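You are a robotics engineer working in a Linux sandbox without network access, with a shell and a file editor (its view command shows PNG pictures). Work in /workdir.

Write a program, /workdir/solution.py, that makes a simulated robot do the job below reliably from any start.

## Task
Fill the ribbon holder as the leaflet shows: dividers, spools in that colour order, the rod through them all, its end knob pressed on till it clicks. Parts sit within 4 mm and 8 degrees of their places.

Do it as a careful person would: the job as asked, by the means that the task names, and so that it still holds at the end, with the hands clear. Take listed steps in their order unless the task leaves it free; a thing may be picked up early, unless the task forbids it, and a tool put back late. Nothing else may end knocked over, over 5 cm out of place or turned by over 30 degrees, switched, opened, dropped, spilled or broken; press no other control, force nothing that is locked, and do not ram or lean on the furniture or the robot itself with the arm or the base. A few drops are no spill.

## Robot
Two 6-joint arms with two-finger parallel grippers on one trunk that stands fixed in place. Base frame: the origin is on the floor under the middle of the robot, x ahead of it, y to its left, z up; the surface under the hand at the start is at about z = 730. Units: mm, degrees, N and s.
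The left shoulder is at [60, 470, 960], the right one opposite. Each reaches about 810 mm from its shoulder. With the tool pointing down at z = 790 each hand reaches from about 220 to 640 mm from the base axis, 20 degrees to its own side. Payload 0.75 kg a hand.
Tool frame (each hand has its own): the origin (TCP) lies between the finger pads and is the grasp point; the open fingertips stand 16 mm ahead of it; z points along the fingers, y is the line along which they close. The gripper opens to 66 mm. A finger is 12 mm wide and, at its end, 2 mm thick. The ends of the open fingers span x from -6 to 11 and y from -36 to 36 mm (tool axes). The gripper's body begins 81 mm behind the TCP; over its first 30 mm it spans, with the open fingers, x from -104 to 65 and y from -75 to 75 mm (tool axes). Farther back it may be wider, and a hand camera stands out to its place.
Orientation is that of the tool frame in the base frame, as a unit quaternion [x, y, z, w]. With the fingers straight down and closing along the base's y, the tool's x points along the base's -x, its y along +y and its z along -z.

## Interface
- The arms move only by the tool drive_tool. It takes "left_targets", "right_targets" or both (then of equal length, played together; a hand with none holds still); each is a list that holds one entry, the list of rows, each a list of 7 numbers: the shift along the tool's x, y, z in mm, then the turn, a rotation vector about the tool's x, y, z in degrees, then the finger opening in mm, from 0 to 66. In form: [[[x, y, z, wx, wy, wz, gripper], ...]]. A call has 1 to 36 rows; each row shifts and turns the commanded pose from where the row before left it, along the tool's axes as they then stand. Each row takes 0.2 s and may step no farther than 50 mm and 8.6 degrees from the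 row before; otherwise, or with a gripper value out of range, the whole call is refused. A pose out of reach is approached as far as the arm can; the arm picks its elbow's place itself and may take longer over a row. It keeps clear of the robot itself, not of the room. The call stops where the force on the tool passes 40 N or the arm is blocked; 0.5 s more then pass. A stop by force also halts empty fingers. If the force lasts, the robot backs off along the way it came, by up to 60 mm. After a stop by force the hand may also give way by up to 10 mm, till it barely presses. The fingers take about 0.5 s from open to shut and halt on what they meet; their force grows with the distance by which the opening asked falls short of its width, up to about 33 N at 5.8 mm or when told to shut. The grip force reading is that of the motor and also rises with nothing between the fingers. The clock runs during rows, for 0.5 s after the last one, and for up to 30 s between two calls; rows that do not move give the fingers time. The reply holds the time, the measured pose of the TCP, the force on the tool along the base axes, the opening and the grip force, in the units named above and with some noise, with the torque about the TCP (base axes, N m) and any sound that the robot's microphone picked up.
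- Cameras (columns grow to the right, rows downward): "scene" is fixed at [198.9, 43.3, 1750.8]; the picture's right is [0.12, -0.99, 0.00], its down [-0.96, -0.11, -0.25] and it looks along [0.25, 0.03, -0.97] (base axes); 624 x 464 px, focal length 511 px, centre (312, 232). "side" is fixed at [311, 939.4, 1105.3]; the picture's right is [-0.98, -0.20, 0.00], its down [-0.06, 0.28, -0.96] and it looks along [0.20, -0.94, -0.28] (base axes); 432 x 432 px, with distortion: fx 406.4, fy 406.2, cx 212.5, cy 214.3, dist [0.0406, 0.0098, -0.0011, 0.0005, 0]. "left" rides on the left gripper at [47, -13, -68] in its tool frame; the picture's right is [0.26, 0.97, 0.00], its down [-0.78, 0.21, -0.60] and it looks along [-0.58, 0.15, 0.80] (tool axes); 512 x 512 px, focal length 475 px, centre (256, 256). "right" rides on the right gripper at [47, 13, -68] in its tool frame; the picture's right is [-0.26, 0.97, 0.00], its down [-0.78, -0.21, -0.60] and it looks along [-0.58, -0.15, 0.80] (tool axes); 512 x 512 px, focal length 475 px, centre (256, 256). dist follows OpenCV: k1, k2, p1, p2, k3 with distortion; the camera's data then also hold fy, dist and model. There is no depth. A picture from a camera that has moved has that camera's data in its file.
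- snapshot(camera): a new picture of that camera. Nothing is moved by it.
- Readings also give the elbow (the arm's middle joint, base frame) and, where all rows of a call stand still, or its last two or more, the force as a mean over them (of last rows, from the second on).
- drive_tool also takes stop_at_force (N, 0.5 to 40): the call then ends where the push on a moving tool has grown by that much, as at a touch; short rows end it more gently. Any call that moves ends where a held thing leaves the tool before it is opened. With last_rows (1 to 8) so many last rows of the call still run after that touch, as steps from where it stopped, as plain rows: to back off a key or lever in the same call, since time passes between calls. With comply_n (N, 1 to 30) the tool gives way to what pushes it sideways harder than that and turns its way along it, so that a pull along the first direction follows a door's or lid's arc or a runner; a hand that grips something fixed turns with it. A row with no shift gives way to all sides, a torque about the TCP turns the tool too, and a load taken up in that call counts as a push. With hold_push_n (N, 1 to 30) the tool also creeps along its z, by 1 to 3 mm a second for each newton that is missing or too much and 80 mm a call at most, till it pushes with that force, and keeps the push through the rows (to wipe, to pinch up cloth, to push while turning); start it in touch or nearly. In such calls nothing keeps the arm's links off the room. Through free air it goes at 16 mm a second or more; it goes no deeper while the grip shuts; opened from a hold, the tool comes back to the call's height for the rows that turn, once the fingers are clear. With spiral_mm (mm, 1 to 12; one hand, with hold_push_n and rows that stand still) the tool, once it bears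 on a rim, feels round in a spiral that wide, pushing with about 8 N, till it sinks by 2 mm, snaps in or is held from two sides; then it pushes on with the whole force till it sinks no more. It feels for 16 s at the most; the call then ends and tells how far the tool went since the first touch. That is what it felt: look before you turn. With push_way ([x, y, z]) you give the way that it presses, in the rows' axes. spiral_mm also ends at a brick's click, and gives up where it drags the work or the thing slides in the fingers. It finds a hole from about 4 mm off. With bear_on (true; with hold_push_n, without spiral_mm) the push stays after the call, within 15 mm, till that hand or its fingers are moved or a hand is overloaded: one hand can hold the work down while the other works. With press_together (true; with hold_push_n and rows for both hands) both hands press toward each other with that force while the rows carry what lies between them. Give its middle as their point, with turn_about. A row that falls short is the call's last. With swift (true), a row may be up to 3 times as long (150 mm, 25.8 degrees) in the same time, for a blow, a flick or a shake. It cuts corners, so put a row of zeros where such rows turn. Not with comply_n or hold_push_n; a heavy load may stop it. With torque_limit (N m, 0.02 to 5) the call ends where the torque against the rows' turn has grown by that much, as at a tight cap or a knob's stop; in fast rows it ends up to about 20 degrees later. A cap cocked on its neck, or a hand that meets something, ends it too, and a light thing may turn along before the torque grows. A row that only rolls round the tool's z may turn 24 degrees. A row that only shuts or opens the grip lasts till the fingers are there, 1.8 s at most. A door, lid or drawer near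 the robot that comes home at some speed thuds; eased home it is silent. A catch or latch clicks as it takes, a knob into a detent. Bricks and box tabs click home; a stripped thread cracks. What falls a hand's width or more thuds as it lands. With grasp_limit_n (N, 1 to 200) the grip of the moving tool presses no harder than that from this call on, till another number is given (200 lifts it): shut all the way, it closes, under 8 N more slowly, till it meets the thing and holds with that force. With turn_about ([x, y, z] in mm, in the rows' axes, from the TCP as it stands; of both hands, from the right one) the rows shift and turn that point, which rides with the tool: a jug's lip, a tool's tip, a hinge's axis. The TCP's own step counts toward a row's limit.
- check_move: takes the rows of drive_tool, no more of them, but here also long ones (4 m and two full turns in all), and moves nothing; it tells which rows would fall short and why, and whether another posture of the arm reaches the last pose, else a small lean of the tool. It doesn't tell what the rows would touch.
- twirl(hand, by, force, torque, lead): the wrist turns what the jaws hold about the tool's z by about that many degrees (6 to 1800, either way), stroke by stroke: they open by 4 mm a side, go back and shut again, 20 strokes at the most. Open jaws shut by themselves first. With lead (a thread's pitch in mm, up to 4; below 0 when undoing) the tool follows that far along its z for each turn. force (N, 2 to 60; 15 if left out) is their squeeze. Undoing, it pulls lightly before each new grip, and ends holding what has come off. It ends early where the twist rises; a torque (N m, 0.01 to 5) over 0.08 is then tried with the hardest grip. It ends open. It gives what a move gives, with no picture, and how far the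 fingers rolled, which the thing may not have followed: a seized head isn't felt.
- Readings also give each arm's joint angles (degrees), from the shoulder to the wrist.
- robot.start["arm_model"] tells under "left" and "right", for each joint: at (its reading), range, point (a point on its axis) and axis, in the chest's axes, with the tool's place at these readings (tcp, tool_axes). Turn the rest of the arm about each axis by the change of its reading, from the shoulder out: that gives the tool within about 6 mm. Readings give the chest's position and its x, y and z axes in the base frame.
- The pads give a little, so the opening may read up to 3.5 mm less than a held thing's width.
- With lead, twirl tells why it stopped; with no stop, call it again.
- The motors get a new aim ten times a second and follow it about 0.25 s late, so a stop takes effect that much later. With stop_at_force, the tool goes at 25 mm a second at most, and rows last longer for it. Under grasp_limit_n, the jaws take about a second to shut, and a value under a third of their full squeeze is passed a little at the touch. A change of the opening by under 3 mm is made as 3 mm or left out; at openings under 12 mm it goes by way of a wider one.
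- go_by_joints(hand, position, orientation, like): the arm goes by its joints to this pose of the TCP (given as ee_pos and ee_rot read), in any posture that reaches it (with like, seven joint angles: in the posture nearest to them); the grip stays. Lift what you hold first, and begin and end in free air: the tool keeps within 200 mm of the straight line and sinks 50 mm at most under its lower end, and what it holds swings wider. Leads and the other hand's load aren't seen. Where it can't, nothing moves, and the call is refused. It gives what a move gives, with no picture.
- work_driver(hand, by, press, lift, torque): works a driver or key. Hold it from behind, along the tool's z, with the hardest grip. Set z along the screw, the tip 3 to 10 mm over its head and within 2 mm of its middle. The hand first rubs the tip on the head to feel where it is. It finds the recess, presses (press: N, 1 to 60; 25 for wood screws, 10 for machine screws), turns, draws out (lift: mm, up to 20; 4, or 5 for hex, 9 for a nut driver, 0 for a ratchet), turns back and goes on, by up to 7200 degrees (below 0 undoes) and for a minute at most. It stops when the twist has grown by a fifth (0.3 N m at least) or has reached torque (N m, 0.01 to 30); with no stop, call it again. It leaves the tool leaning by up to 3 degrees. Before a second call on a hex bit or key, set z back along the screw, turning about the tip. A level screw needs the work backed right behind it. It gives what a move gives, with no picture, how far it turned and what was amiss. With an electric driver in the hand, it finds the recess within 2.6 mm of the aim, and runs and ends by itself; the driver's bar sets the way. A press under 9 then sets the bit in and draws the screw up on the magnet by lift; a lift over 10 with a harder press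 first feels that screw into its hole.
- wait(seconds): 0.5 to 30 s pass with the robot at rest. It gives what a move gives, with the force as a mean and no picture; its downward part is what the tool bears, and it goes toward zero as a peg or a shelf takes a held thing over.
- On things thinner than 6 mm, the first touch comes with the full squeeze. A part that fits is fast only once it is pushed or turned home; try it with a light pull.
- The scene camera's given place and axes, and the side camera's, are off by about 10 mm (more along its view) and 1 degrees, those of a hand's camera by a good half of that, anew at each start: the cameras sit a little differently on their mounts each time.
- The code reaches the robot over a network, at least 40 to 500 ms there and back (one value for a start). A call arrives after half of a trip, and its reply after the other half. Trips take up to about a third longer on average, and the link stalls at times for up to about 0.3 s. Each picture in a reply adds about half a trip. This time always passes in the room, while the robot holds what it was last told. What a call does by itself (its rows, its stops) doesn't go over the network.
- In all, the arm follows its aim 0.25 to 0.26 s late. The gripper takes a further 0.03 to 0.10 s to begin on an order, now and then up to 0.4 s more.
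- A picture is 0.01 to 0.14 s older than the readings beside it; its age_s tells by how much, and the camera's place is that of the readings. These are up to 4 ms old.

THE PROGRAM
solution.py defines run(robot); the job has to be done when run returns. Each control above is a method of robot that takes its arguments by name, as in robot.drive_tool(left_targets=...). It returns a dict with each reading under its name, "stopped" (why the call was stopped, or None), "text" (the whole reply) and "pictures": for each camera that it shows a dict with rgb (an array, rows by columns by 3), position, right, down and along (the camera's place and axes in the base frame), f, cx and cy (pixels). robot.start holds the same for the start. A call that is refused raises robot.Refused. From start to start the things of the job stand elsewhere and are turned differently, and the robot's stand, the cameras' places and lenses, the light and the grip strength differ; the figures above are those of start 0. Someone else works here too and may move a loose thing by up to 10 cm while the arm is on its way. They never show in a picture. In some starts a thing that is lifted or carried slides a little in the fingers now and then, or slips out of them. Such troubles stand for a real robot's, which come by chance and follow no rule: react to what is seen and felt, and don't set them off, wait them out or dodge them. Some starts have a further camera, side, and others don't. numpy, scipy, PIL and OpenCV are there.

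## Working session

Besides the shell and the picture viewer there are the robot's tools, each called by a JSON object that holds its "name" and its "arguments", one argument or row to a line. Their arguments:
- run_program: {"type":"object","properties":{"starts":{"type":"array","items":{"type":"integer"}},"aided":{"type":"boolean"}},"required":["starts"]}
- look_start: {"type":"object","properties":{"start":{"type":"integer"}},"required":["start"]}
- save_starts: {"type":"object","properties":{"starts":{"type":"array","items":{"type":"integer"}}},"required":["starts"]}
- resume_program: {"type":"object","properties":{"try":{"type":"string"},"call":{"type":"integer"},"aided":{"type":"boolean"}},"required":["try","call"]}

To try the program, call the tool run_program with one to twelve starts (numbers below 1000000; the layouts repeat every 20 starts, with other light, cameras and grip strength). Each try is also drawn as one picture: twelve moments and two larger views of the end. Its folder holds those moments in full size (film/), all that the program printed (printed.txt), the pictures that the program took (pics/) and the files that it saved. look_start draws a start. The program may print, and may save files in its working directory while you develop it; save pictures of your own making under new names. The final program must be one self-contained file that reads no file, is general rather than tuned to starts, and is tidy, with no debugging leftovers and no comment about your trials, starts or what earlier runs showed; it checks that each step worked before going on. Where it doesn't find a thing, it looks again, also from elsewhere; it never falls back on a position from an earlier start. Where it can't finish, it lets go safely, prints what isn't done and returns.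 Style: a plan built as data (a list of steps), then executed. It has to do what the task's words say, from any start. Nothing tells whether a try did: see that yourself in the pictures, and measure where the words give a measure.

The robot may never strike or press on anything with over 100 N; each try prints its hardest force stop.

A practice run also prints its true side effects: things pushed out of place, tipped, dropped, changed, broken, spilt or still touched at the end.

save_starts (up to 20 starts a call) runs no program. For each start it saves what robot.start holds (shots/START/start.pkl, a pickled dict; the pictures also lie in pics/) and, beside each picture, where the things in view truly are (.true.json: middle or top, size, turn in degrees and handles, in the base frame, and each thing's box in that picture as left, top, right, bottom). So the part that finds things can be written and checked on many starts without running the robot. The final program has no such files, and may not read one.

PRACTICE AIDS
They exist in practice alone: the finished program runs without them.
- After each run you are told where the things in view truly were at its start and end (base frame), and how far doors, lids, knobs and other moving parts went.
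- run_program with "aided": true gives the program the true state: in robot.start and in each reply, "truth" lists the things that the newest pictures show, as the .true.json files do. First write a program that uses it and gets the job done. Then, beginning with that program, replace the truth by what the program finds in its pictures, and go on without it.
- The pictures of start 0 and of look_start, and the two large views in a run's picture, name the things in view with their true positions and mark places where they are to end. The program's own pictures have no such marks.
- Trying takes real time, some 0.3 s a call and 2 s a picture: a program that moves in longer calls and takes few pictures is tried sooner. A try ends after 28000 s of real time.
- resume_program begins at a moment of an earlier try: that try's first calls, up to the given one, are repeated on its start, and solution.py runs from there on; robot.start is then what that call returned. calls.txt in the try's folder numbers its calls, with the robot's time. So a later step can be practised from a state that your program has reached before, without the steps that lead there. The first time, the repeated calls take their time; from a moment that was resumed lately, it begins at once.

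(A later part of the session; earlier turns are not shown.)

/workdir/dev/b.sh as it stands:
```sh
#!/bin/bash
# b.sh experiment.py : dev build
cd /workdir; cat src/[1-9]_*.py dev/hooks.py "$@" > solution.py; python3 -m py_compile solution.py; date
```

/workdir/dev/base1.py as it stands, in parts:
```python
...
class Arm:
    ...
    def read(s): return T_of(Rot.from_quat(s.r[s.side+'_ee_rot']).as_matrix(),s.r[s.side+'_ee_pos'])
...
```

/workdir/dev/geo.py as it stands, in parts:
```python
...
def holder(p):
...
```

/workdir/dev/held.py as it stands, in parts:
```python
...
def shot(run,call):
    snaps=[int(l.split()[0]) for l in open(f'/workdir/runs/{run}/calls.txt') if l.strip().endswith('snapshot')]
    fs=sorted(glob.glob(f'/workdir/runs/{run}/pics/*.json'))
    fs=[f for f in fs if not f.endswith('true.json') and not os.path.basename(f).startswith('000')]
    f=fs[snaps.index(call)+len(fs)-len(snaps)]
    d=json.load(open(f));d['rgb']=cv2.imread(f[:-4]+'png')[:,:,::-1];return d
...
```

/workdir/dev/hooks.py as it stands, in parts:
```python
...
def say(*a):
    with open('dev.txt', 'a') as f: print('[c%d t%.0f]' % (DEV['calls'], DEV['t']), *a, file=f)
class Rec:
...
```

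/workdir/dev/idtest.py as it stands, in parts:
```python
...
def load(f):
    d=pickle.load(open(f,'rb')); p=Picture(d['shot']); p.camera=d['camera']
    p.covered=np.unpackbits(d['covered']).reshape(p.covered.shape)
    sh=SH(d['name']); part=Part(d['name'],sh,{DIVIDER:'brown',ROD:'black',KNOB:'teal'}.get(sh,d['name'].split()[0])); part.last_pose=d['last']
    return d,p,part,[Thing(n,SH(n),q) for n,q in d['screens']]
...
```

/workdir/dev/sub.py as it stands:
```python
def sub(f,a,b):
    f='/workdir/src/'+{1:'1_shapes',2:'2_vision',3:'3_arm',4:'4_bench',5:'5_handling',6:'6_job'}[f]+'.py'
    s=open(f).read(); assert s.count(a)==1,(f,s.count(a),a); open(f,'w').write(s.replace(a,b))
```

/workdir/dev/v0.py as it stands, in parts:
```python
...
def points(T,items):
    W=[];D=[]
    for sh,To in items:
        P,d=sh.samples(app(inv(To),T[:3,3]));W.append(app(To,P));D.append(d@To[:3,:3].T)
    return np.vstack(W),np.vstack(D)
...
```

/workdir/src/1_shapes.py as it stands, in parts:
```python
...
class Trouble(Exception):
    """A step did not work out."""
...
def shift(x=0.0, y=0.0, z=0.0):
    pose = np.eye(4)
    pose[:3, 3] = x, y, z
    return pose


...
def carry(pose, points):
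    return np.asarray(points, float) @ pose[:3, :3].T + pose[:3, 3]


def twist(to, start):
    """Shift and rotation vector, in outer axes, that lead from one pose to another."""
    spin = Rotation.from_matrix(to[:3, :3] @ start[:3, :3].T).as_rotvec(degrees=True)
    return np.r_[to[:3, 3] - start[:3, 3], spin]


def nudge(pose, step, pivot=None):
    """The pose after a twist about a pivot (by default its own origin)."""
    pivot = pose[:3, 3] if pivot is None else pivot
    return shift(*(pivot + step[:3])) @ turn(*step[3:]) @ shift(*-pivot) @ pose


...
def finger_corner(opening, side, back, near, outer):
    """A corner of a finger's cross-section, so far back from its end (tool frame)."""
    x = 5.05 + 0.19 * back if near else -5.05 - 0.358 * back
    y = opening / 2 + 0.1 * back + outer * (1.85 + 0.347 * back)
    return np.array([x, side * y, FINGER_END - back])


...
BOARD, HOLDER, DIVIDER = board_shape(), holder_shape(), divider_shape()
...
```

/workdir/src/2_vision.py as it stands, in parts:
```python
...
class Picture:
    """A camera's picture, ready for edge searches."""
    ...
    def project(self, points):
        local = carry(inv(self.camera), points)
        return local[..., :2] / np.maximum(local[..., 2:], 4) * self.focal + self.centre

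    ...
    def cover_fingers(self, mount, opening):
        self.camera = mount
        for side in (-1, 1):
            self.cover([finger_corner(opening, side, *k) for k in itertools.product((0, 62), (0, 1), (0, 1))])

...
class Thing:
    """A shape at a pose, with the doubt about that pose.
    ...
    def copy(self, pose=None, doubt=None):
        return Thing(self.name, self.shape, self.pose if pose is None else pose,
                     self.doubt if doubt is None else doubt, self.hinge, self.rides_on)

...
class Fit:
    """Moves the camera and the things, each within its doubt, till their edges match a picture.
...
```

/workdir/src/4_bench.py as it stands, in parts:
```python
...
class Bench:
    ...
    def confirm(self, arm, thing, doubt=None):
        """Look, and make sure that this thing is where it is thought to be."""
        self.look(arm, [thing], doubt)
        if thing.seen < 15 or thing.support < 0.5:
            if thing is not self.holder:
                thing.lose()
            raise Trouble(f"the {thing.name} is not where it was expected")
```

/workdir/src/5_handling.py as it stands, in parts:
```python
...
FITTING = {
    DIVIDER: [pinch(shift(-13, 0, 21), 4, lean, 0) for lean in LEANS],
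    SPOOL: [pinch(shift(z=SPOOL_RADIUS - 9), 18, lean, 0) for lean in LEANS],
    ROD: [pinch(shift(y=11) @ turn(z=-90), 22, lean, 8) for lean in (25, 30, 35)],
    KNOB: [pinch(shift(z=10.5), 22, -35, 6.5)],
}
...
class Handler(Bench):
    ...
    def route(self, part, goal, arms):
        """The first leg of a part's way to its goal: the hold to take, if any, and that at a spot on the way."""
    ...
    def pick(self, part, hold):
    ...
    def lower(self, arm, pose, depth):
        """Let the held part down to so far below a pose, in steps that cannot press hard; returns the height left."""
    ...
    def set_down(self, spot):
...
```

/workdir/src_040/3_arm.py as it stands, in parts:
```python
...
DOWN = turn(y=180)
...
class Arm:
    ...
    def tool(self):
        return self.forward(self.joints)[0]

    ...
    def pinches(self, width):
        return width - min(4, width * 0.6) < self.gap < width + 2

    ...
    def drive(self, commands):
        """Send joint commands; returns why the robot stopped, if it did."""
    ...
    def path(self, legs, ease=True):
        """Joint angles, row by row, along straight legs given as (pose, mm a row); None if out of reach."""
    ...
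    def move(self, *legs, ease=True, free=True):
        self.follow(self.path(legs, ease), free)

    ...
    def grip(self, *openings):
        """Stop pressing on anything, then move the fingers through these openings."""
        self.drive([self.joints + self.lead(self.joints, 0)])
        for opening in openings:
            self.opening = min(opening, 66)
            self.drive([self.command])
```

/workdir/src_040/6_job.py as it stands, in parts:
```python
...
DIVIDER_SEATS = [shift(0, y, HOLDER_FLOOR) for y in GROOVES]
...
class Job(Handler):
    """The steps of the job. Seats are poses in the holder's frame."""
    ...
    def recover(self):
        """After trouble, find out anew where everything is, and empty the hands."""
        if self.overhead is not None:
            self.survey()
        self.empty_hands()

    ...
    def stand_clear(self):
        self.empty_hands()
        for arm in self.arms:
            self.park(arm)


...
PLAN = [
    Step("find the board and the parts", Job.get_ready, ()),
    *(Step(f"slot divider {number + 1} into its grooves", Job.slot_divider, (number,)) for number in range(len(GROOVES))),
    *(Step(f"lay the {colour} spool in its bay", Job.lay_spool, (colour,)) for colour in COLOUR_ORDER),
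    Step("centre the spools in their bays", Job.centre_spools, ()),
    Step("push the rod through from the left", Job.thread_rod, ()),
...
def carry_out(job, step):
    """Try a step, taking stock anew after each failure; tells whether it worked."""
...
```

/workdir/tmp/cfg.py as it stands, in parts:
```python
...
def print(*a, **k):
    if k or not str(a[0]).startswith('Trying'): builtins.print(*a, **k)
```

```bash
cd /workdir; for d in runs/042_*; do echo $d $(grep -c STICK $d/dev.txt); grep STICK $d/dev.txt | awk '$NF==1' | cut -d' ' -f4- | head -8; done; grep -h STICK runs/042_start14/dev.txt | cut -d' ' -f5- | sort -k2 -n | awk '{printf "%s,%s:%s/%s ",$2,$4,$5,$6}'
```

```text
runs/042_start10 36
10 0 -0.7 -2.9 26.6 3.2 3.2 1
runs/042_start14 61
10 1 -0.1 -1.9 27.5 3.4 3.4 1
10 0 -14.8 -2.3 18.0 2.9 2.9 1
10 1 -10.9 -1.2 19.1 3.2 3.2 1
10 0 -16.3 -2.3 14.9 3.2 3.2 1
10 1 -10.4 -2.0 15.3 3.2 3.2 1
10 1 -13.8 -0.5 16.3 2.9 2.9 1
10 1 -11.5 -1.2 16.8 3.1 3.1 1
runs/042_start3 36
runs/042_start5 40
10 1 9.2 -2.9 24.9 3.2 3.2 1
-25.3,32.2:2.9/2.9 -24.3,19.8:3.1/3.1 -22.2,24.6:2.9/2.9 -21.8,29.2:3.2/3.2 -19.3,18.1:3.1/3.1 -19.1,24.0:2.9/2.9 -18.1,18.5:2.9/2.9 -17.6,28.2:2.9/2.9 -16.3,14.9:3.2/3.2 -16.3,31.8:3.4/3.4 -16.1,18.2:2.9/2.9 -15.9,16.6:3.2/3.2 -15.3,16.8:3.1/3.1 -15.0,19.0:2.9/2.9 -14.8,18.0:2.9/2.9 -14.4,19.5:2.9/2.9 -14.4,20.7:3.1/2.9 -14.2,19.6:3.1/3.1 -14.1,32.8:3.4/3.4 -14.1,18.8:2.9/2.9 -14.1,19.4:2.9/2.9 -14.0,18.8:3.1/3.1 -13.8,16.3:2.9/2.9 -13.6,26.3:3.1/3.1 -13.6,20.6:2.9/2.9 -12.9,20.9:3.1/3.1 -12.7,18.4:3.2/3.2 -12.6,21.3:2.9/2.9 -12.4,19.2:3.1/3.1 -12.4,18.2:3.2/3.2 -12.3,20.0:2.9/2.9 -12.0,20.9:2.9/2.9 -12.0,19.7:2.9/2.9 -11.9,22.9:3.1/3.1 -11.8,22.1:3.1/2.9 -11.5,16.8:3.1/3.1 -11.4,19.4:3.1/3.1 -11.2,20.2:2.9/2.9 -11.1,21.2:3.1/3.1 -11.1,21.9:2.9/2.9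 -11.1,20.9:2.9/2.9 -10.9,18.8:3.1/3.1 -10.9,19.1:3.2/3.2 -10.8,19.1:3.1/2.9 -10.8,21.9:2.9/3.1 -10.6,18.7:3.2/3.2 -10.4,15.3:3.2/3.2 -9.9,20.7:3.2/3.2 -9.5,22.7:2.9/2.9 -6.5,26.6:3.4/3.4 -2.4,28.2:3.4/3.4 -1.0,23.2:3.1/3.1 -0.1,27.5:3.4/3.4 2.1,26.0:3.4/3.4 3.1,19.8:3.2/3.2 3.5,21.2:3.2/3.2 5.9,30.9:3.4/3.4 7.8,15.8:3.2/3.2 9.9,24.1:3.2/3.2 10.1,26.9:3.4/3.4 10.7,16.4:3.2/3.2 
```

```bash
cd /workdir; ls runs/041_start101/pics | tail -14 | tr '\n' ' '; ls runs/041_start101/cp*; cat > dev/stuckfit.py <<'E'
import sys,glob,pickle,json
exec(''.join(open(f).read() for f in sorted(glob.glob('/workdir/src/[1-9]_*.py'))))
np.set_printoptions(suppress=True,precision=1,linewidth=200)
run='/workdir/runs/041_start101/'
cp=pickle.load(open(run+'cp_slot_divider2.pkl','rb')); mount=cp['arms'][1]['mount']
ims=[]
for name,gap in (('701_right',3),('710_right',32)):
    j=json.load(open(run+'pics/'+name+'.json')); shot=dict(j,rgb=cv2.imread(run+'pics/'+name+'.png')[:,:,::-1])
    p=Picture(shot); p.cover_fingers(mount,gap)
    best=[]
    for g in (FITTING[DIVIDER][0],FITTING[DIVIDER][4]):
      for y in (-14,0,14):
        for k in range(4):
            f=Fit(p,mount,[Thing('d',DIVIDER,shift(y=y)@inv(g.tool),(3,2,3,6,8,4),shift(0,y,13))]); best.append(f)
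    f=max(best,key=lambda f:f.matches); t=f.things[0]
    print(name,t.seen,t.support,'tool in divider',twist(inv(t.pose),DOWN))
    for side in(-1,1): print('  tips',side,carry(inv(t.pose),[finger_corner(gap,side,0,n,0) for n in(0,1)]).ravel())
    p.camera=mount; im=shot['rgb'][:,:,::-1].copy(); im=(255*(im/255)**.6).astype(np.uint8)
    im=cv2.resize(im,None,fx=2,fy=2,interpolation=cv2.INTER_CUBIC)
    for q in p.project(carry(t.pose,DIVIDER.points[::2])): cv2.circle(im,tuple((q*2+.5).astype(int)),1,(0,255,0),-1)
    ims.append(im[::-1,::-1][200:,250:850])
cv2.imwrite('/workdir/tmp/a.png',np.hstack(ims))
E
python3 dev/stuckfit.py
```

```text
714_scene.json 714_scene.png 716_left.json 716_left.png 719_scene.json 719_scene.png 720_scene.json 720_scene.png 721_scene.json 721_scene.png 722_scene.json 722_scene.png 723_scene.json 723_scene.png runs/041_start101/cp_get_ready.pkl
runs/041_start101/cp_slot_divider0.pkl
runs/041_start101/cp_slot_divider1.pkl
runs/041_start101/cp_slot_divider2.pkl
701_right 84 0.82608324 tool in divider [ -5.7  -5.   34.7   6.6 -15.8   1.2]
  tips -1 [ 3.5 -4.6 20.6 -6.2 -4.6 17.8]
  tips 1 [ 3.4 -1.6 20.9 -6.3 -1.6 18.2]
710_right 138 0.8174293 tool in divider [ -4.8 -13.9  37.6  -1.1  -3.6   0.3]
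  tips -1 [  1.3 -30.2  22.2  -8.7 -30.2  21.6]
  tips 1 [ 1.2  1.8 21.6 -8.9  1.7 21. ]
```

View /workdir/tmp/a.png

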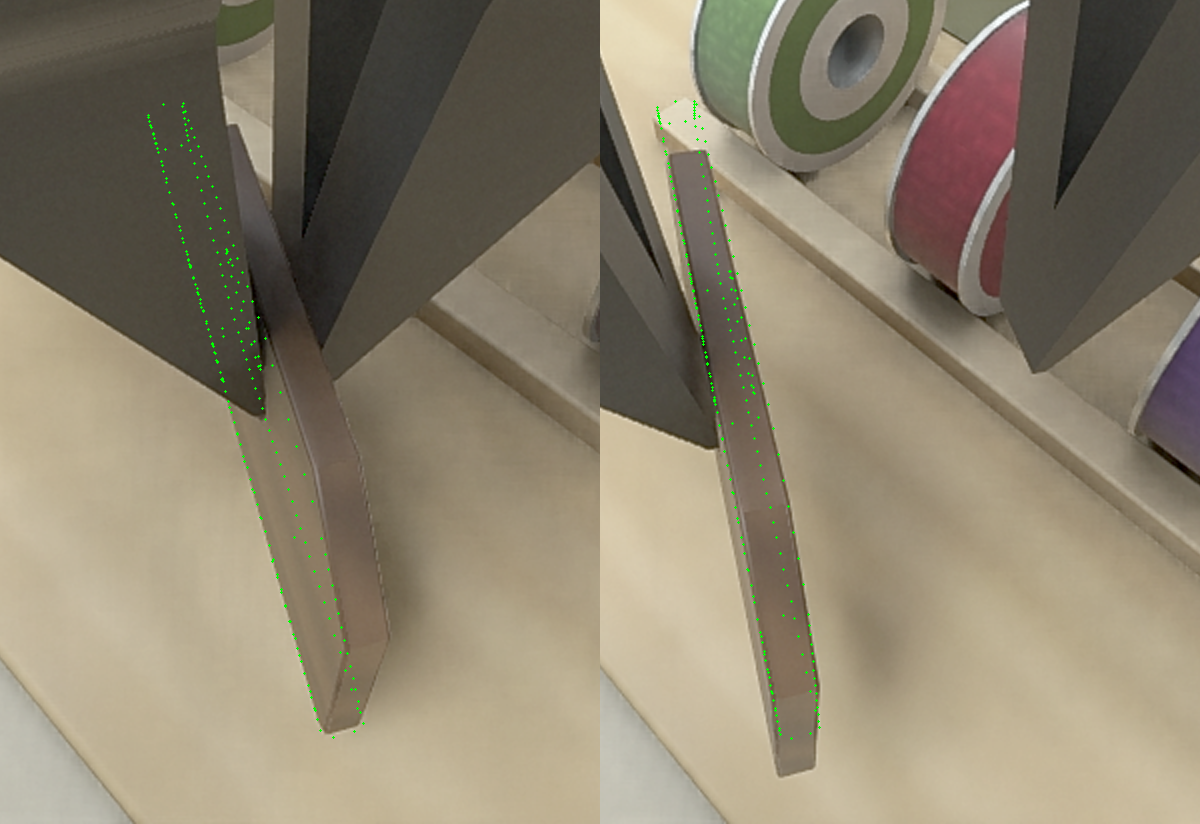

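```bash
cd /workdir; cat > dev/stick2.py <<'E'

def run(robot):
    last = [robot.start]
    def go(dz, opening, n=1):
        R = Rotation.from_quat(last[0]['right_ee_rot']).as_matrix()
        last[0] = robot.drive_tool(right_targets=[[[*(R.T @ (0, 0, dz / n)).tolist(), 0, 0, 0, opening]] * n])
        return last[0]
    z0 = last[0]['right_ee_pos'][2]
    for shear in (0, 0, 2, 4, 7):
        out = [go(0, 3.4)['right_opening'], go(0, 6.8)['right_opening']]
        if shear:
            r = go(-shear, 6.8, 2); out += [r['right_ee_pos'][2] - z0, r['right_ft_force'][2]]
        go(0, 32); go(32 + shear, 32, 5)
        gap = go(0, 0)['right_opening']
        print('shear', shear, np.round(out, 1), 'gap', gap)
        if gap < 1.5: break
        go(-36, 0, 8); r = go(4, 0); print(' down', round(r['right_ee_pos'][2] - z0, 1))
    go(0, 32); robot.snapshot(camera='right')
E
dev/b.sh dev/stick2.py
```

```text
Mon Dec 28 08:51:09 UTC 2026
```

{"name": "resume_program", "arguments": {
  "try": "041_start108",
  "call": 377,
  "aided": true
}}

```text
start 108: the program ran to its end; ended at 575 s after 14 calls; force stops 0; side effects: none; picture: runs/043_start108/film.png
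truly, at the start (base frame, mm): ribbon spool middle [330.0, -25.0, 765.0], turned 0.0 degrees; ribbon spool middle [330.0, -181.0, 765.0], turned 0.0 degrees; ribbon spool middle [330.0, -129.0, 765.0], turned 0.0 degrees; ribbon spool middle [330.0, 27.0, 765.0], turned 0.0 degrees; ribbon spool middle [330.0, -77.0, 765.0], turned 0.0 degrees; divider middle [480.0, -68.0, 759.0], turned -90.0 degrees; divider middle [480.0, -108.0, 759.0], turned -90.0 degrees; divider middle [480.0, -148.0, 759.0], turned -90.0 degrees; divider middle [480.0, -188.0, 759.0], turned -90.0 degrees; spool rod middle [310.0, 324.0, 757.0], turned -179.0 degrees; end knob middle [364.0, 163.0, 748.0], turned 170.0 degrees; ribbon holder middle [440.0, 122.0, 767.0], turned -90.0 degrees; ribbon work board middle [400.0, 122.0, 744.0], turned -90.0 degrees
truly, at the end (base frame, mm): ribbon spool middle [330.0, -25.0, 766.0], turned 0.0 degrees; ribbon spool middle [330.0, -181.0, 766.0], turned 0.0 degrees; ribbon spool middle [330.0, -129.0, 766.0], turned 0.0 degrees; ribbon spool middle [330.0, 27.0, 765.0], turned 0.0 degrees; ribbon spool middle [330.0, -77.0, 766.0], turned 0.0 degrees; divider middle [440.0, 165.0, 769.0], turned -90.0 degrees; divider middle [280.0, 24.0, 745.0], turned 0.0 degrees; divider middle [480.0, -148.0, 759.0], turned -90.0 degrees; divider middle [480.0, -188.0, 759.0], turned -90.0 degrees; spool rod middle [310.0, 324.0, 757.0], turned -179.0 degrees; end knob middle [364.0, 163.0, 748.0], turned 170.0 degrees; ribbon work board middle [400.0, 122.0, 744.0], turned -90.0 degrees; ribbon holder middle [439.0, 123.0, 767.0], turned -90.0 degrees; leaf pane middle [396.0, 608.0, 739.0], turned 0.0 degrees; leaf pane middle [394.0, 692.0, 739.0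], turned -94.0 degrees; leaf pane middle [502.0, 596.0, 739.0], turned 144.0 degrees
shear 0 [3.7 7.4] gap 2.4
 down 5.3
shear 0 [2.4 6.7] gap 0.0
```

{"name": "resume_program", "arguments": {
  "try": "041_start101",
  "call": 652,
  "aided": true
}}

```text
start 101: the program ran to its end; ended at 915 s after 40 calls; force stops 0; side effects: ribbon divider3 is still touched; picture: runs/044_start101/film.png
truly, at the start (base frame, mm): ribbon spool middle [330.0, 25.0, 765.0], turned 0.0 degrees; ribbon spool middle [330.0, -131.0, 765.0], turned 0.0 degrees; ribbon spool middle [330.0, -79.0, 765.0], turned 0.0 degrees; ribbon spool middle [330.0, 77.0, 765.0], turned 0.0 degrees; ribbon spool middle [330.0, -27.0, 765.0], turned 0.0 degrees; divider middle [480.0, -18.0, 759.0], turned -90.0 degrees; divider middle [480.0, -58.0, 759.0], turned -90.0 degrees; divider middle [480.0, -98.0, 759.0], turned -90.0 degrees; divider middle [480.0, -138.0, 759.0], turned -90.0 degrees; spool rod middle [310.0, 374.0, 757.0], turned -179.0 degrees; end knob middle [325.0, 231.0, 748.0], turned 84.0 degrees; ribbon holder middle [440.0, 172.0, 767.0], turned -90.0 degrees; ribbon work board middle [400.0, 172.0, 744.0], turned -90.0 degrees
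truly, at the end (base frame, mm): ribbon spool middle [330.0, 25.0, 766.0], turned 0.0 degrees; ribbon spool middle [330.0, -131.0, 766.0], turned 0.0 degrees; ribbon spool middle [330.0, -79.0, 766.0], turned 0.0 degrees; ribbon spool middle [330.0, 77.0, 766.0], turned 0.0 degrees; ribbon spool middle [330.0, -27.0, 766.0], turned 0.0 degrees; divider middle [440.0, 214.0, 769.0], turned -89.0 degrees; divider middle [440.0, 185.0, 769.0], turned -90.0 degrees; divider middle [440.0, 158.0, 769.0], turned -90.0 degrees; divider middle [252.0, 13.0, 763.0], turned -31.0 degrees; spool rod middle [310.0, 374.0, 757.0], turned -179.0 degrees; end knob middle [325.0, 231.0, 748.0], turned 84.0 degrees; ribbon work board middle [400.0, 172.0, 744.0], turned -90.0 degrees; ribbon holder middle [440.0, 172.0, 767.0], turned -90.0 degrees; leaf pane middle [396.0, 658.0, 739.0], turned 0.0 degrees; leaf pane middle [501.0, 647.0, 739.0], turned 144.0 degrees; leaf pane middle [494.0, 724.0, 739.0], turned 38.0 degrees
shear 0 [4.1 6.3] gap 3.0
 down 4.8
shear 0 [4.4 6.7] gap 3.0
 down 4.5
shear 2 [3.3 6.3 4.1 0.9] gap 3.3
 down 5.4
shear 4 [4.4 6.7 5.2 2.1] gap 3.3
 down 4.1
shear 7 [4.4 6.7 1.9 2.8] gap 3.3
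 down 4.7
```

```bash
cd /workdir; cat > dev/stick2.py <<'E'

def run(robot):
    last = [robot.start]
    def go(dz, opening, n=1):
        R = Rotation.from_quat(last[0]['right_ee_rot']).as_matrix()
        last[0] = robot.drive_tool(right_targets=[[[*(R.T @ (0, 0, dz / n)).tolist(), 0, 0, 0, opening]] * n])
        return last[0]
    z0 = last[0]['right_ee_pos'][2]
    go(0, 3.4); go(0, 6.8)
    out = []
    for k in range(6):
        r = go(-2, 6.8); out += [(round(r['right_ee_pos'][2] - z0, 1), r['right_ft_force'][2])]
    print(out)
    go(0, 32); go(48, 32, 7)
    print('gap', go(0, 0)['right_opening'])
    go(0, 32); robot.snapshot(camera='right')
E
dev/b.sh dev/stick2.py
```

```text
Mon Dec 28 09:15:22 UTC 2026
```

{"name": "resume_program", "arguments": {
  "try": "041_start101",
  "call": 652,
  "aided": true
}}

```text
start 101: the program ran to its end; ended at 880 s after 13 calls; force stops 0; side effects: none; picture: runs/045_start101/film.png
truly, at the start (base frame, mm): ribbon spool middle [330.0, 25.0, 765.0], turned 0.0 degrees; ribbon spool middle [330.0, -131.0, 765.0], turned 0.0 degrees; ribbon spool middle [330.0, -79.0, 765.0], turned 0.0 degrees; ribbon spool middle [330.0, 77.0, 765.0], turned 0.0 degrees; ribbon spool middle [330.0, -27.0, 765.0], turned 0.0 degrees; divider middle [480.0, -18.0, 759.0], turned -90.0 degrees; divider middle [480.0, -58.0, 759.0], turned -90.0 degrees; divider middle [480.0, -98.0, 759.0], turned -90.0 degrees; divider middle [480.0, -138.0, 759.0], turned -90.0 degrees; spool rod middle [310.0, 374.0, 757.0], turned -179.0 degrees; end knob middle [325.0, 231.0, 748.0], turned 84.0 degrees; ribbon holder middle [440.0, 172.0, 767.0], turned -90.0 degrees; ribbon work board middle [400.0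, 172.0, 744.0], turned -90.0 degrees
truly, at the end (base frame, mm): ribbon spool middle [330.0, 25.0, 766.0], turned 0.0 degrees; ribbon spool middle [330.0, -131.0, 766.0], turned 0.0 degrees; ribbon spool middle [330.0, -79.0, 766.0], turned 0.0 degrees; ribbon spool middle [330.0, 77.0, 766.0], turned 0.0 degrees; ribbon spool middle [330.0, -27.0, 766.0], turned 0.0 degrees; divider middle [440.0, 214.0, 769.0], turned -89.0 degrees; divider middle [440.0, 185.0, 769.0], turned -90.0 degrees; divider middle [440.0, 158.0, 769.0], turned -90.0 degrees; divider middle [260.0, 1.0, 759.0], turned -30.0 degrees; spool rod middle [310.0, 374.0, 757.0], turned -179.0 degrees; end knob middle [325.0, 231.0, 748.0], turned 84.0 degrees; ribbon work board middle [400.0, 172.0, 744.0], turned -90.0 degrees; ribbon holder middle [440.0, 172.0, 767.0], turned -90.0 degrees; leaf pane middle [396.0, 658.0, 739.0], turned 0.0 degrees; leaf pane middle [393.0, 742.0, 739.0], turned -94.0 degrees; leaf pane middle [501.0, 647.0, 739.0], turned 144.0 degrees
[(0.2, 0.7), (0.1, 0.6), (0.4, 2.4), (0.1, 5.8), (0.0, 5.1), (-2.8, 1.9)]
gap 0.0
```

{"name": "resume_program", "arguments": {
  "try": "041_start108",
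  "call": 377,
  "aided": true
}}

```text
start 108: the program ran to its end; ended at 571 s after 13 calls; force stops 0; side effects: none; picture: runs/046_start108/film.png
truly, at the start (base frame, mm): ribbon spool middle [330.0, -25.0, 765.0], turned 0.0 degrees; ribbon spool middle [330.0, -181.0, 765.0], turned 0.0 degrees; ribbon spool middle [330.0, -129.0, 765.0], turned 0.0 degrees; ribbon spool middle [330.0, 27.0, 765.0], turned 0.0 degrees; ribbon spool middle [330.0, -77.0, 765.0], turned 0.0 degrees; divider middle [480.0, -68.0, 759.0], turned -90.0 degrees; divider middle [480.0, -108.0, 759.0], turned -90.0 degrees; divider middle [480.0, -148.0, 759.0], turned -90.0 degrees; divider middle [480.0, -188.0, 759.0], turned -90.0 degrees; spool rod middle [310.0, 324.0, 757.0], turned -179.0 degrees; end knob middle [364.0, 163.0, 748.0], turned 170.0 degrees; ribbon holder middle [440.0, 122.0, 767.0], turned -90.0 degrees; ribbon work board middle [400.0, 122.0, 744.0], turned -90.0 degrees
truly, at the end (base frame, mm): ribbon spool middle [330.0, -25.0, 766.0], turned 0.0 degrees; ribbon spool middle [330.0, -181.0, 766.0], turned 0.0 degrees; ribbon spool middle [330.0, -129.0, 766.0], turned 0.0 degrees; ribbon spool middle [330.0, 27.0, 766.0], turned 0.0 degrees; ribbon spool middle [330.0, -77.0, 766.0], turned 0.0 degrees; divider middle [440.0, 165.0, 769.0], turned -90.0 degrees; divider middle [263.0, 22.0, 760.0], turned -28.0 degrees; divider middle [480.0, -148.0, 759.0], turned -90.0 degrees; divider middle [480.0, -188.0, 759.0], turned -90.0 degrees; spool rod middle [310.0, 324.0, 757.0], turned -179.0 degrees; end knob middle [364.0, 163.0, 748.0], turned 170.0 degrees; ribbon work board middle [400.0, 122.0, 744.0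], turned -90.0 degrees; ribbon holder middle [439.0, 123.0, 767.0], turned -90.0 degrees; leaf pane middle [396.0, 608.0, 739.0], turned 0.0 degrees; leaf pane middle [394.0, 692.0, 739.0], turned -94.0 degrees; leaf pane middle [502.0, 596.0, 739.0], turned 144.0 degrees
[(0.6, -0.5), (0.5, 0.6), (0.3, 0.8), (0.1, 3.2), (-0.3, 2.4), (-1.0, 3.7)]
gap 2.6
```

```bash
cd /workdir; python3 - <<'E'
import sys; sys.path.insert(0,'dev')
from sub import sub
sub(5,'''    def release(self, arm, opening):
        """Ease the grip and let the part come to rest between the pads, then open and draw the hand back."""
        part, arm.held = arm.held, None
        part.pose = arm.tool @ arm.hold
        arm.grip(arm.width - 0.6, *[arm.width + 2.8] * (opening > arm.width + 6), opening)
''','''    def strip(self, arm):
        """Slide the loosened fingers a little way down a standing part, so that it cannot cling to a pad."""
        start = arm.tool
        for depth in (5, 9, 13, 16, 19):
            arm.move((shift(z=-depth) @ start, 3), free=False)
            say('  strip', depth, twist(arm.tool, start), arm.force)  #dev
            if start[2, 3] - arm.tool[2, 3] > 2.5:
                break

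    def release(self, arm, opening, strip=False):
        """Ease the grip and let the part come to rest between the pads, then open and draw the hand back."""
        part, arm.held = arm.held, None
        part.pose = arm.tool @ arm.hold
        arm.grip(arm.width - 0.6, *[arm.width + 2.8] * (opening > arm.width + 6))
        if strip:
            self.strip(arm)
        arm.grip(opening)
''')
sub(5,'''        self.release(arm, spot.opening)
''','''        self.release(arm, spot.opening, strip=spot.grip.width < 6)
''')
E
cat > dev/cycle2.py <<'E'

def run(robot):
    robot = Rec(robot)
    job = Job(robot)
    rng = np.random.default_rng(1)
    try:
        carry_out(job, PLAN[0]); n = 0
        for k, part in enumerate(job.dividers):
            try:
                hold, spot = job.route(part, job.holder.pose @ DIVIDER_SEATS[k], job.arms)
                if spot is not None and n < CYCLES:
                    job.pick(part, hold); job.set_down(spot); arm = spot.arm
                    while n < CYCLES:
                        n += 1; shut = n % 2
                        target = part.pose @ shift(rng.normal(0, .7), 0, rng.normal(0, .7)) @ spot.grip.tool
                        arm.move((target, 12), free=False)
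                        if abs(twist(inv(target) @ arm.tool, np.eye(4))[:3]).max() > 1.2: arm.move((target, 12), free=False)
                        arm.opening = shut; arm.drive([arm.command]); gap = arm.gap
                        if not arm.pinches(4): raise Trouble('no grip')
                        slide = twist(inv(arm.tool) @ part.pose @ spot.grip.tool, np.eye(4)) * [1, 0, 1, 0, 1, 0]
                        arm.held, arm.width = part, 4; arm.hold = arm.grasped = nudge(np.eye(4), slide) @ inv(spot.grip.tool)
                        arm.move((shift(z=12) @ spot.pose @ inv(arm.hold), 7))
                        job.lower(arm, spot.pose, 6)
                        say('RELEASE', shut, gap, arm.gap)
                        job.release(arm, spot.opening, True)
                        part.pose = nudge(spot.pose, twist(part.pose, spot.pose) * [1, 1, 0, 0, 0, 1])
                        job.confirm(arm, part, 2 * part.doubt); say('CYCLE ok')
            except Trouble as e:
                say('CYCLE FAILED', e); job.recover()
            if not carry_out(job, PLAN[1 + k]): say('FAILED', k); break
        job.stand_clear()
    except Exception: say(traceback.format_exc()); print('CRASH', traceback.format_exc()[-300:])
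CYCLES = 260
import builtins
def print(*a, **k):
    if k or not str(a[0]).startswith('Trying'): builtins.print(*a, **k)
E
dev/b.sh dev/full.py dev/cycle2.py
```

```text
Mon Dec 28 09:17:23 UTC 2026
```

{"name": "run_program", "arguments": {
  "starts": [101,105,108,107],
  "aided": true
}}

```text
start 101: the program ran to its end; ended at 1108 s after 718 calls; force stops 0; side effects: ribbon divider1 is still touched; picture: runs/047_start101/film.png
truly, at the start (base frame, mm): ribbon spool middle [330.0, 25.0, 765.0], turned 0.0 degrees; ribbon spool middle [330.0, -131.0, 765.0], turned 0.0 degrees; ribbon spool middle [330.0, -79.0, 765.0], turned 0.0 degrees; ribbon spool middle [330.0, 77.0, 765.0], turned 0.0 degrees; ribbon spool middle [330.0, -27.0, 765.0], turned 0.0 degrees; divider middle [480.0, -18.0, 759.0], turned -90.0 degrees; divider middle [480.0, -58.0, 759.0], turned -90.0 degrees; divider middle [480.0, -98.0, 759.0], turned -90.0 degrees; divider middle [480.0, -138.0, 759.0], turned -90.0 degrees; spool rod middle [310.0, 374.0, 757.0], turned -179.0 degrees; end knob middle [325.0, 231.0, 748.0], turned 84.0 degrees; ribbon holder middle [440.0, 172.0, 767.0], turned -90.0 degrees; ribbon work board middle [400.0, 172.0, 744.0], turned -90.0 degrees
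truly, at the end (base frame, mm): ribbon spool middle [330.0, 25.0, 766.0], turned 0.0 degrees; ribbon spool middle [330.0, -131.0, 766.0], turned 0.0 degrees; ribbon spool middle [330.0, -79.0, 766.0], turned 0.0 degrees; ribbon spool middle [330.0, 77.0, 766.0], turned 0.0 degrees; ribbon spool middle [330.0, -27.0, 766.0], turned 1.0 degrees; divider middle [442.0, 213.0, 769.0], turned -90.0 degrees; divider middle [269.0, 496.0, 965.0], turned -120.0 degrees; divider middle [480.0, -98.0, 759.0], turned -90.0 degrees; divider middle [480.0, -138.0, 759.0], turned -90.0 degrees; spool rod middle [310.0, 374.0, 757.0], turned -179.0 degrees; end knob middle [325.0, 231.0, 748.0], turned 84.0 degrees; leaf pane middle [396.0, 658.0, 739.0], turned 0.0 degrees; leaf pane middle [501.0, 647.0, 739.0], turned 144.0 degrees; leaf pane middle [494.0, 724.0, 739.0], turned 38.0 degrees; ribbon holder middle [442.0, 171.0, 767.0], turned -91.0 degrees; ribbon work board middle [400.0, 172.0, 744.0], turned -90.0 degrees

start 105: the program ran to its end; ended at 5558 s after 4155 calls; force stops 0; side effects: none; picture: runs/047_start105/film.png
truly, at the start (base frame, mm): ribbon spool middle [330.0, -25.0, 765.0], turned 0.0 degrees; ribbon spool middle [330.0, -181.0, 765.0], turned 0.0 degrees; ribbon spool middle [330.0, -129.0, 765.0], turned 0.0 degrees; ribbon spool middle [330.0, 27.0, 765.0], turned 0.0 degrees; ribbon spool middle [330.0, -77.0, 765.0], turned 0.0 degrees; divider middle [480.0, -68.0, 759.0], turned -90.0 degrees; divider middle [480.0, -108.0, 759.0], turned -90.0 degrees; divider middle [480.0, -148.0, 759.0], turned -90.0 degrees; divider middle [480.0, -188.0, 759.0], turned -90.0 degrees; spool rod middle [310.0, 324.0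, 757.0], turned -179.0 degrees; end knob middle [384.0, 14.0, 749.0], turned 180.0 degrees; ribbon holder middle [440.0, 122.0, 767.0], turned -90.0 degrees; ribbon work board middle [400.0, 122.0, 744.0], turned -90.0 degrees; ribbon holder leaflet middle [705.0, 8.0, 863.0], turned -93.0 degrees
truly, at the end (base frame, mm): ribbon spool middle [331.0, -24.0, 766.0], turned 0.0 degrees; ribbon spool middle [331.0, -180.0, 766.0], turned 0.0 degrees; ribbon spool middle [331.0, -128.0, 766.0], turned 0.0 degrees; ribbon spool middle [331.0, 28.0, 766.0], turned 0.0 degrees; ribbon spool middle [331.0, -76.0, 766.0], turned 0.0 degrees; divider middle [440.0, 167.0, 769.0], turned 90.0 degrees; divider middle [440.0, 138.0, 769.0], turned 90.0 degrees; divider middle [441.0, 110.0, 769.0], turned -89.0 degrees; divider middle [441.0, 82.0, 769.0], turned -89.0 degrees; spool rod middle [311.0, 325.0, 757.0], turned -179.0 degrees; end knob middle [385.0, 14.0, 749.0], turned 180.0 degrees; leaf pane middle [396.0, 608.0, 739.0], turned 0.0 degrees; leaf pane middle [393.0, 692.0, 739.0], turned -94.0 degrees; leaf pane middle [501.0, 597.0, 739.0], turned 144.0 degrees; leaf pane middle [494.0, 674.0, 739.0], turned 38.0 degrees; leaf pane middle [621.0, 612.0, 740.0], turned 86.0 degrees
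truly, parts that move: card mailer right inner wall turns from 90 (shut) to 0 (open) degrees: 0 at the start, 0 to 0 on the way, 0 at the end

start 108: the program ran to its end; ended at 2009 s after 1065 calls; force stops 0; side effects: ribbon divider2 is still touched; picture: runs/047_start108/film.png
truly, at the start (base frame, mm): ribbon spool middle [330.0, -25.0, 765.0], turned 0.0 degrees; ribbon spool middle [330.0, -181.0, 765.0], turned 0.0 degrees; ribbon spool middle [330.0, -129.0, 765.0], turned 0.0 degrees; ribbon spool middle [330.0, 27.0, 765.0], turned 0.0 degrees; ribbon spool middle [330.0, -77.0, 765.0], turned 0.0 degrees; divider middle [480.0, -68.0, 759.0], turned -90.0 degrees; divider middle [480.0, -108.0, 759.0], turned -90.0 degrees; divider middle [480.0, -148.0, 759.0], turned -90.0 degrees; divider middle [480.0, -188.0, 759.0], turned -90.0 degrees; spool rod middle [310.0, 324.0, 757.0], turned -179.0 degrees; end knob middle [364.0, 163.0, 748.0], turned 170.0 degrees; ribbon holder middle [440.0, 122.0, 767.0], turned -90.0 degrees; ribbon work board middle [400.0, 122.0, 744.0], turned -90.0 degrees
truly, at the end (base frame, mm): ribbon spool middle [330.0, -25.0, 766.0], turned 0.0 degrees; ribbon spool middle [330.0, -181.0, 766.0], turned 0.0 degrees; ribbon spool middle [330.0, -129.0, 766.0], turned 0.0 degrees; ribbon spool middle [330.0, 27.0, 766.0], turned 0.0 degrees; ribbon spool middle [330.0, -77.0, 766.0], turned 0.0 degrees; divider middle [441.0, 165.0, 769.0], turned -90.0 degrees; divider middle [442.0, 137.0, 769.0], turned -90.0 degrees; divider middle [266.0, -512.0, 957.0], turned -88.0 degrees; divider middle [480.0, -188.0, 759.0], turned -90.0 degrees; spool rod middle [310.0, 324.0, 757.0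], turned -179.0 degrees; end knob middle [364.0, 163.0, 748.0], turned 170.0 degrees; leaf pane middle [396.0, 608.0, 739.0], turned 0.0 degrees; leaf pane middle [394.0, 692.0, 739.0], turned -94.0 degrees; leaf pane middle [502.0, 596.0, 739.0], turned 144.0 degrees; leaf pane middle [495.0, 674.0, 739.0], turned 38.0 degrees

start 107: the program ran to its end; ended at 1991 s after 1348 calls; force stops 0; side effects: none; picture: runs/047_start107/film.png
truly, at the start (base frame, mm): ribbon spool middle [380.0, -25.0, 765.0], turned 0.0 degrees; ribbon spool middle [380.0, -181.0, 765.0], turned 0.0 degrees; ribbon spool middle [380.0, -129.0, 765.0], turned 0.0 degrees; ribbon spool middle [380.0, 27.0, 765.0], turned 0.0 degrees; ribbon spool middle [380.0, -77.0, 765.0], turned 0.0 degrees; divider middle [530.0, -68.0, 759.0], turned -90.0 degrees; divider middle [530.0, -108.0, 759.0], turned -90.0 degrees; divider middle [530.0, -148.0, 759.0], turned -90.0 degrees; divider middle [530.0, -188.0, 759.0], turned -90.0 degrees; spool rod middle [360.0, 324.0, 757.0], turned -179.0 degrees; end knob middle [374.0, 146.0, 748.0], turned 87.0 degrees; ribbon holder middle [490.0, 122.0, 767.0], turned -90.0 degrees; ribbon work board middle [450.0, 122.0, 744.0], turned -90.0 degrees
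truly, at the end (base frame, mm): ribbon spool middle [380.0, -24.0, 766.0], turned 0.0 degrees; ribbon spool middle [380.0, -180.0, 766.0], turned 0.0 degrees; ribbon spool middle [380.0, -128.0, 766.0], turned 0.0 degrees; ribbon spool middle [380.0, 28.0, 766.0], turned 0.0 degrees; ribbon spool middle [380.0, -76.0, 766.0], turned 0.0 degrees; divider middle [489.0, 165.0, 769.0], turned -89.0 degrees; divider middle [489.0, 138.0, 769.0], turned -90.0 degrees; divider middle [489.0, 109.0, 769.0], turned 90.0 degrees; divider middle [489.0, 81.0, 769.0], turned 90.0 degrees; spool rod middle [360.0, 324.0, 757.0], turned -179.0 degrees; end knob middle [374.0, 147.0, 748.0], turned 87.0 degrees; leaf pane middle [446.0, 608.0, 739.0], turned 0.0 degrees; leaf pane middle [443.0, 692.0, 739.0], turned -94.0 degrees; leaf pane middle [551.0, 597.0, 739.0], turned 144.0 degrees; leaf pane middle [544.0, 674.0, 739.0], turned 38.0 degrees
```

```bash
cd /workdir; cat > dev/cyc.py <<'E'
import sys,glob,re,collections
for d in sorted(glob.glob('/workdir/runs/'+sys.argv[1]+'_*')):
    L=open(d+'/dev.txt').read().split('\n'); n=collections.Counter(); cur=None
    for l in L:
        if 'RELEASE' in l: cur=dict(l=l,strips=[])
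        elif cur and '  strip' in l: cur['strips'].append(re.sub(r' +',' ',l.split('strip')[1]))
        elif cur and 'CYCLE' in l:
            shut=cur['l'].split()[3]; n[shut,len(cur['strips']),'ok' in l]+=1
            if len(cur['strips'])>2 or 'ok' not in l: print('  ',cur['l'],l.split('CYCLE')[1][:30],len(cur['strips']),cur['strips'][-1][:60])
            cur=None
        elif 'CYCLE FAILED' in l: print('  ',l)
    print(d[-12:],sorted(n.items()))
E
python3 dev/cyc.py 047
```

```text
   [c560 t699] RELEASE 0 3.3 3.3  FAILED the divider 2 is not w 2  9 [-0.4 -0.7 -4.1 -0.6 0.3 -0. ] [-2.7 -5.9 2.7]
047_start101 [(('0', 1, True), 10), (('0', 2, False), 1), (('0', 2, True), 6), (('1', 1, True), 9), (('1', 2, True), 8)]
   [c747 t960] RELEASE 0 2.9 2.9  ok 3  13 [-2.2 1.7 -6.4 0.3 0.3 -0. ] [-2.4 -6. 3.1]
   [c838 t1083] RELEASE 0 2.9 2.9  ok 3  13 [-0.9 -0.3 -7.4 -0.1 -0.1 -0.1] [-0.1 0.5 2.4]
   [c944 t1226] RELEASE 1 2.9 2.9  ok 3  13 [-2.4 1.1 -6. 0.1 0.2 -0.2] [-0.2 1.5 1.9]
   [c1019 t1328] RELEASE 0 2.9 2.9  ok 3  13 [-1.8 1.1 -5.7 0.4 0.1 -0.1] [-0.7 -3.9 2.6]
   [c1035 t1350] RELEASE 1 2.9 2.9  ok 3  13 [-1.6 0.5 -6.2 0.2 0.1 -0.2] [-1.9 -7.6 2.6]
   [c1051 t1373] RELEASE 0 2.9 2.9  ok 3  13 [-1.3 0.7 -5.6 0.3 0. -0.1] [-1.7 -4.7 2.4]
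   [c1067 t1396] RELEASE 1 2.9 2.9  ok 3  13 [-1.4 0.7 -5.9 0.3 0.2 -0.2] [-1.4 -5.3 3.3]
   [c1083 t1420] RELEASE 0 2.9 2.9  ok 3  13 [-1.2 1. -5.3 0.4 0. -0.1] [-0.8 -1.7 1.3]
   [c1098 t1441] RELEASE 1 2.9 2.9  ok 3  13 [-2. 0.3 -4.9 0.3 0.1 -0.4] [-1.9 -5.2 4.2]
   [c1114 t1464] RELEASE 0 2.9 2.9  ok 3  13 [-1.4 0.3 -4.6 0.3 0.1 -0.2] [-1.6 -4.6 1.9]
   [c1130 t1487] RELEASE 1 2.9 2.9  ok 3  13 [-2.8 0.3 -5.2 0.1 0.1 -0.1] [-2.3 -6.1 2.4]
   [c1161 t1531] RELEASE 1 2.9 2.9  ok 3  13 [-2.4 -0. -5.9 -0.3 0.2 -0.2] [ -2.5 -11.3 2.6]
   [c1177 t1553] RELEASE 0 2.9 2.9  ok 3  13 [-1.4 0.2 -4.6 -0.1 0.1 -0.4] [-2.5 -5.4 2. ]
   [c1193 t1576] RELEASE 1 2.9 2.9  ok 3  13 [-2.5 0.7 -4.9 0.1 0.1 -0.1] [-1. -6.9 2.7]
   [c1208 t1597] RELEASE 0 3.2 3.2  ok 3  13 [-1.4 0.1 -4.7 0.1 0.1 -0.2] [-1.7 -7.8 3.4]
   [c1224 t1619] RELEASE 1 3.2 3.2  ok 3  13 [-2.5 1.6 -2.9 0.6 0.1 -0.3] [-0.6 -2.5 2.7]
   [c1240 t1641] RELEASE 0 3.2 3.2  ok 3  13 [-3. -0.3 -5.4 0.1 0.2 -0.2] [0.4 2.7 2.8]
   [c1256 t1664] RELEASE 1 3.1 3.1  ok 3  13 [-2.9 0.3 -5.5 -0. 0.2 -0.4] [-2.3 -8. 2.1]
   [c1271 t1685] RELEASE 0 2.9 2.9  ok 3  13 [-2.9 1.6 -3.9 0.5 0.1 -0.2] [-1.1 -3.5 2.1]
   [c1287 t1708] RELEASE 1 2.9 2.9  ok 3  13 [-2.3 1.5 -3.4 0.3 0.2 -0. ] [0.1 0.5 3.1]
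   [c1303 t1732] RELEASE 0 3.2 3.2  ok 3  13 [-2.5 0.7 -3.2 0.2 0.1 -0.2] [-2.3 -6.5 3. ]
   [c1318 t1753] RELEASE 1 3.2 3.2  ok 4  16 [-2. -0. -8. -0.2 0.4 -0.2] [ -2.5 -10. 3.1]
   [c1335 t1778] RELEASE 0 3.2 3.2  ok 3  13 [-0.9 -0.4 -4.6 -0. 0. -0.4] [-0.6 -3.9 3.3]
   [c1350 t1799] RELEASE 1 3.2 3.2  ok 3  13 [-2.4 -1.9 -7.1 -0.6 0.3 -0.3] [-2.2 -6.6 2.3]
   [c1366 t1822] RELEASE 0 3.2 3.2  ok 3  13 [-1.7 -1.6 -6.1 -0.5 0.3 -0.4] [-1.4 -5.8 1.9]
   [c1382 t1845] RELEASE 1 2.9 2.9  ok 4  16 [-0.8 0.4 -7. -0. -0. -0.4] [0.9 1.8 2.3]
   [c1399 t1868] RELEASE 0 2.9 2.9  ok 3  13 [-1.7 -1.6 -6.4 -0.7 0.2 -0.4] [-1.9 -9.2 1.4]
   [c1415 t1889] RELEASE 1 2.9 2.9  ok 3  13 [-1.2 0.1 -5.4 -0. 0.2 -0.4] [-0.3 -0.5 2.9]
   [c1446 t1933] RELEASE 1 3.2 3.1  ok 3  13 [-1.3 1. -4.9 -0. 0.1 -0.4] [-0.1 0.2 2.1]
   [c1462 t1954] RELEASE 0 3.1 3.1  ok 3  13 [-2. 1. -4.5 0.2 0.2 -0.2] [0.2 0.5 1.8]
   [c1492 t1994] RELEASE 0 3.2 3.2  ok 3  13 [-1.4 0.5 -5.7 0. 0.1 -0.5] [-0.7 -3. 2.6]
   [c1522 t2035] RELEASE 0 3.1 3.1  ok 3  13 [-2.6 0.1 -5.5 -0.2 0.2 -0.4] [ 0.1 -1.9 2.1]
   [c1538 t2058] RELEASE 1 3.1 3.1  ok 3  13 [-2.6 -0.4 -6.4 -0.4 0.4 -0.4] [-1.2 -5.6 1.9]
   [c1554 t2080] RELEASE 0 2.9 2.9  ok 3  13 [-1.5 0.3 -5.3 -0.3 -0. -0.3] [-1. -3.2 2.7]
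   [c1570 t2102] RELEASE 1 3.2 3.2  ok 3  13 [-2.4 0.2 -6.1 0. 0. -0.1] [-0.8 -7. 1.6]
   [c1586 t2124] RELEASE 0 2.9 2.9  ok 3  13 [-2.4 1.8 -5.6 0.1 0.1 -0.2] [ 0.2 -0.2 1.7]
   [c1602 t2147] RELEASE 1 2.9 2.9  ok 3  13 [-2.4 0.7 -5. -0.1 0.2 -0.3] [-0.8 -2.1 2.8]
   [c1618 t2169] RELEASE 0 3.2 3.2  ok 3  13 [-2.3 0.1 -7.3 -0.3 0.1 -0.3] [-1.9 -9.4 1.2]
   [c1649 t2211] RELEASE 0 2.9 2.9  ok 3  13 [-2.1 -0.1 -7.8 -0.3 0. -0.1] [ -2.5 -10. 1.4]
   [c1665 t2233] RELEASE 1 2.9 2.9  ok 5  19 [-0.6 6.8 3. 1.2 -0.9 0. ] [ 1.5 5.2 10.5]
   [c1683 t2260] RELEASE 0 3.1 3.1  ok 3  13 [-2.6 1.1 -4.3 0.1 0. -0.3] [-0.2 0.4 3.1]
   [c1699 t2282] RELEASE 1 2.9 2.9  ok 3  13 [-2.8 0.4 -6.1 -0.1 0. -0.3] [-0.4 -3. 4. ]
   [c1715 t2304] RELEASE 0 3.1 3.1  ok 5  19 [-6.9 8.6 -1.6 0.7 -0.7 0.8] [-1.5 3.6 8.1]
   [c1732 t2330] RELEASE 1 3.2 3.2  ok 3  13 [-3.1 2.8 -4.4 0. 0.1 -0.1] [0.6 3.1 2.5]
   [c1762 t2374] RELEASE 1 3.2 3.1  ok 5  19 [-6.2 7.8 -2.4 0.5 -0.7 0.5] [-2. -0.5 9.5]
   [c1780 t2400] RELEASE 0 2.9 2.9  ok 3  13 [-4.3 0.8 -6.1 -0.6 -0.1 -0.1] [-2.3 -8.4 2.4]
   [c1796 t2423] RELEASE 1 3.2 3.2  ok 3  13 [-3.3 3.1 -2.9 0.2 0.1 -0.3] [ 0.1 -0.1 3.7]
   [c1812 t2446] RELEASE 0 3.2 3.1  FAILED the divider 1 is not w 5  19 [-5.4 8.6 -0.4 0.8 -0.9 0.7] [-1.1 1.4 9.9]
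   [c3068 t4046] RELEASE 1 2.9 2.9  FAILED the divider 2 is not w 1  5 [ 0.5 1.7 -3.8 0.1 0. 0. ] [ -3.1 -12.2 2.6]
047_start105 [(('0', 1, True), 78), (('0', 2, True), 27), (('0', 3, True), 23), (('0', 5, False), 1), (('0', 5, True), 1), (('1', 1, False), 1), (('1', 1, True), 77), (('1', 2, True), 29), (('1', 3, True), 19), (('1', 4, True), 2), (('1', 5, True), 2)]
   [c195 t257] RELEASE 0 2.8 2.8  FAILED the divider 1 is not w 1  5 [-0.4 -0.8 -6.7 -0.3 -0. -0.1] [ -3.1 -10. 1.6]
   [c569 t818] RELEASE 1 2.8 2.8  FAILED the divider 2 is not w 1  5 [ 0.1 -0.5 -4.5 0.1 0. 0. ] [-0.7 -2.7 2.3]
   [c925 t1364] RELEASE 1 2.8 2.8  FAILED the divider 3 is not w 1  5 [-0.2 -0.4 -3.9 -0.2 -0. -0.2] [-1.6 -8.8 2.2]
   [c1279 t1858] RELEASE 1 2.8 2.8  FAILED the divider 4 is not w 1  5 [-0.5 -1.1 -4.8 -0.3 0.1 -0.1] [-3.5 -9.9 2.8]
047_start107 [(('0', 1, False), 1), (('0', 1, True), 29), (('0', 2, True), 1), (('1', 1, False), 3), (('1', 1, True), 29)]
   [c184 t258] RELEASE 1 3.0 3.0  FAILED the divider 1 is not w 1  5 [ 0.8 2.7 -4.2 0.1 -0.1 -0.1] [-1.9 -8.2 2. ]
   [c558 t826] RELEASE 0 3.4 3.4  FAILED the divider 2 is not w 1  5 [ 0.1 -0.6 -5.7 -0.1 0.1 0. ] [-1. -2.2 2.2]
   [c895 t1381] RELEASE 0 2.9 2.9  FAILED the divider 3 is not w 1  5 [-0.2 -0.5 -3.8 -0.3 0.1 0. ] [-2.4 -4.7 3.8]
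047_start108 [(('0', 1, False), 2), (('0', 1, True), 19), (('1', 1, False), 1), (('1', 1, True), 20)]
```

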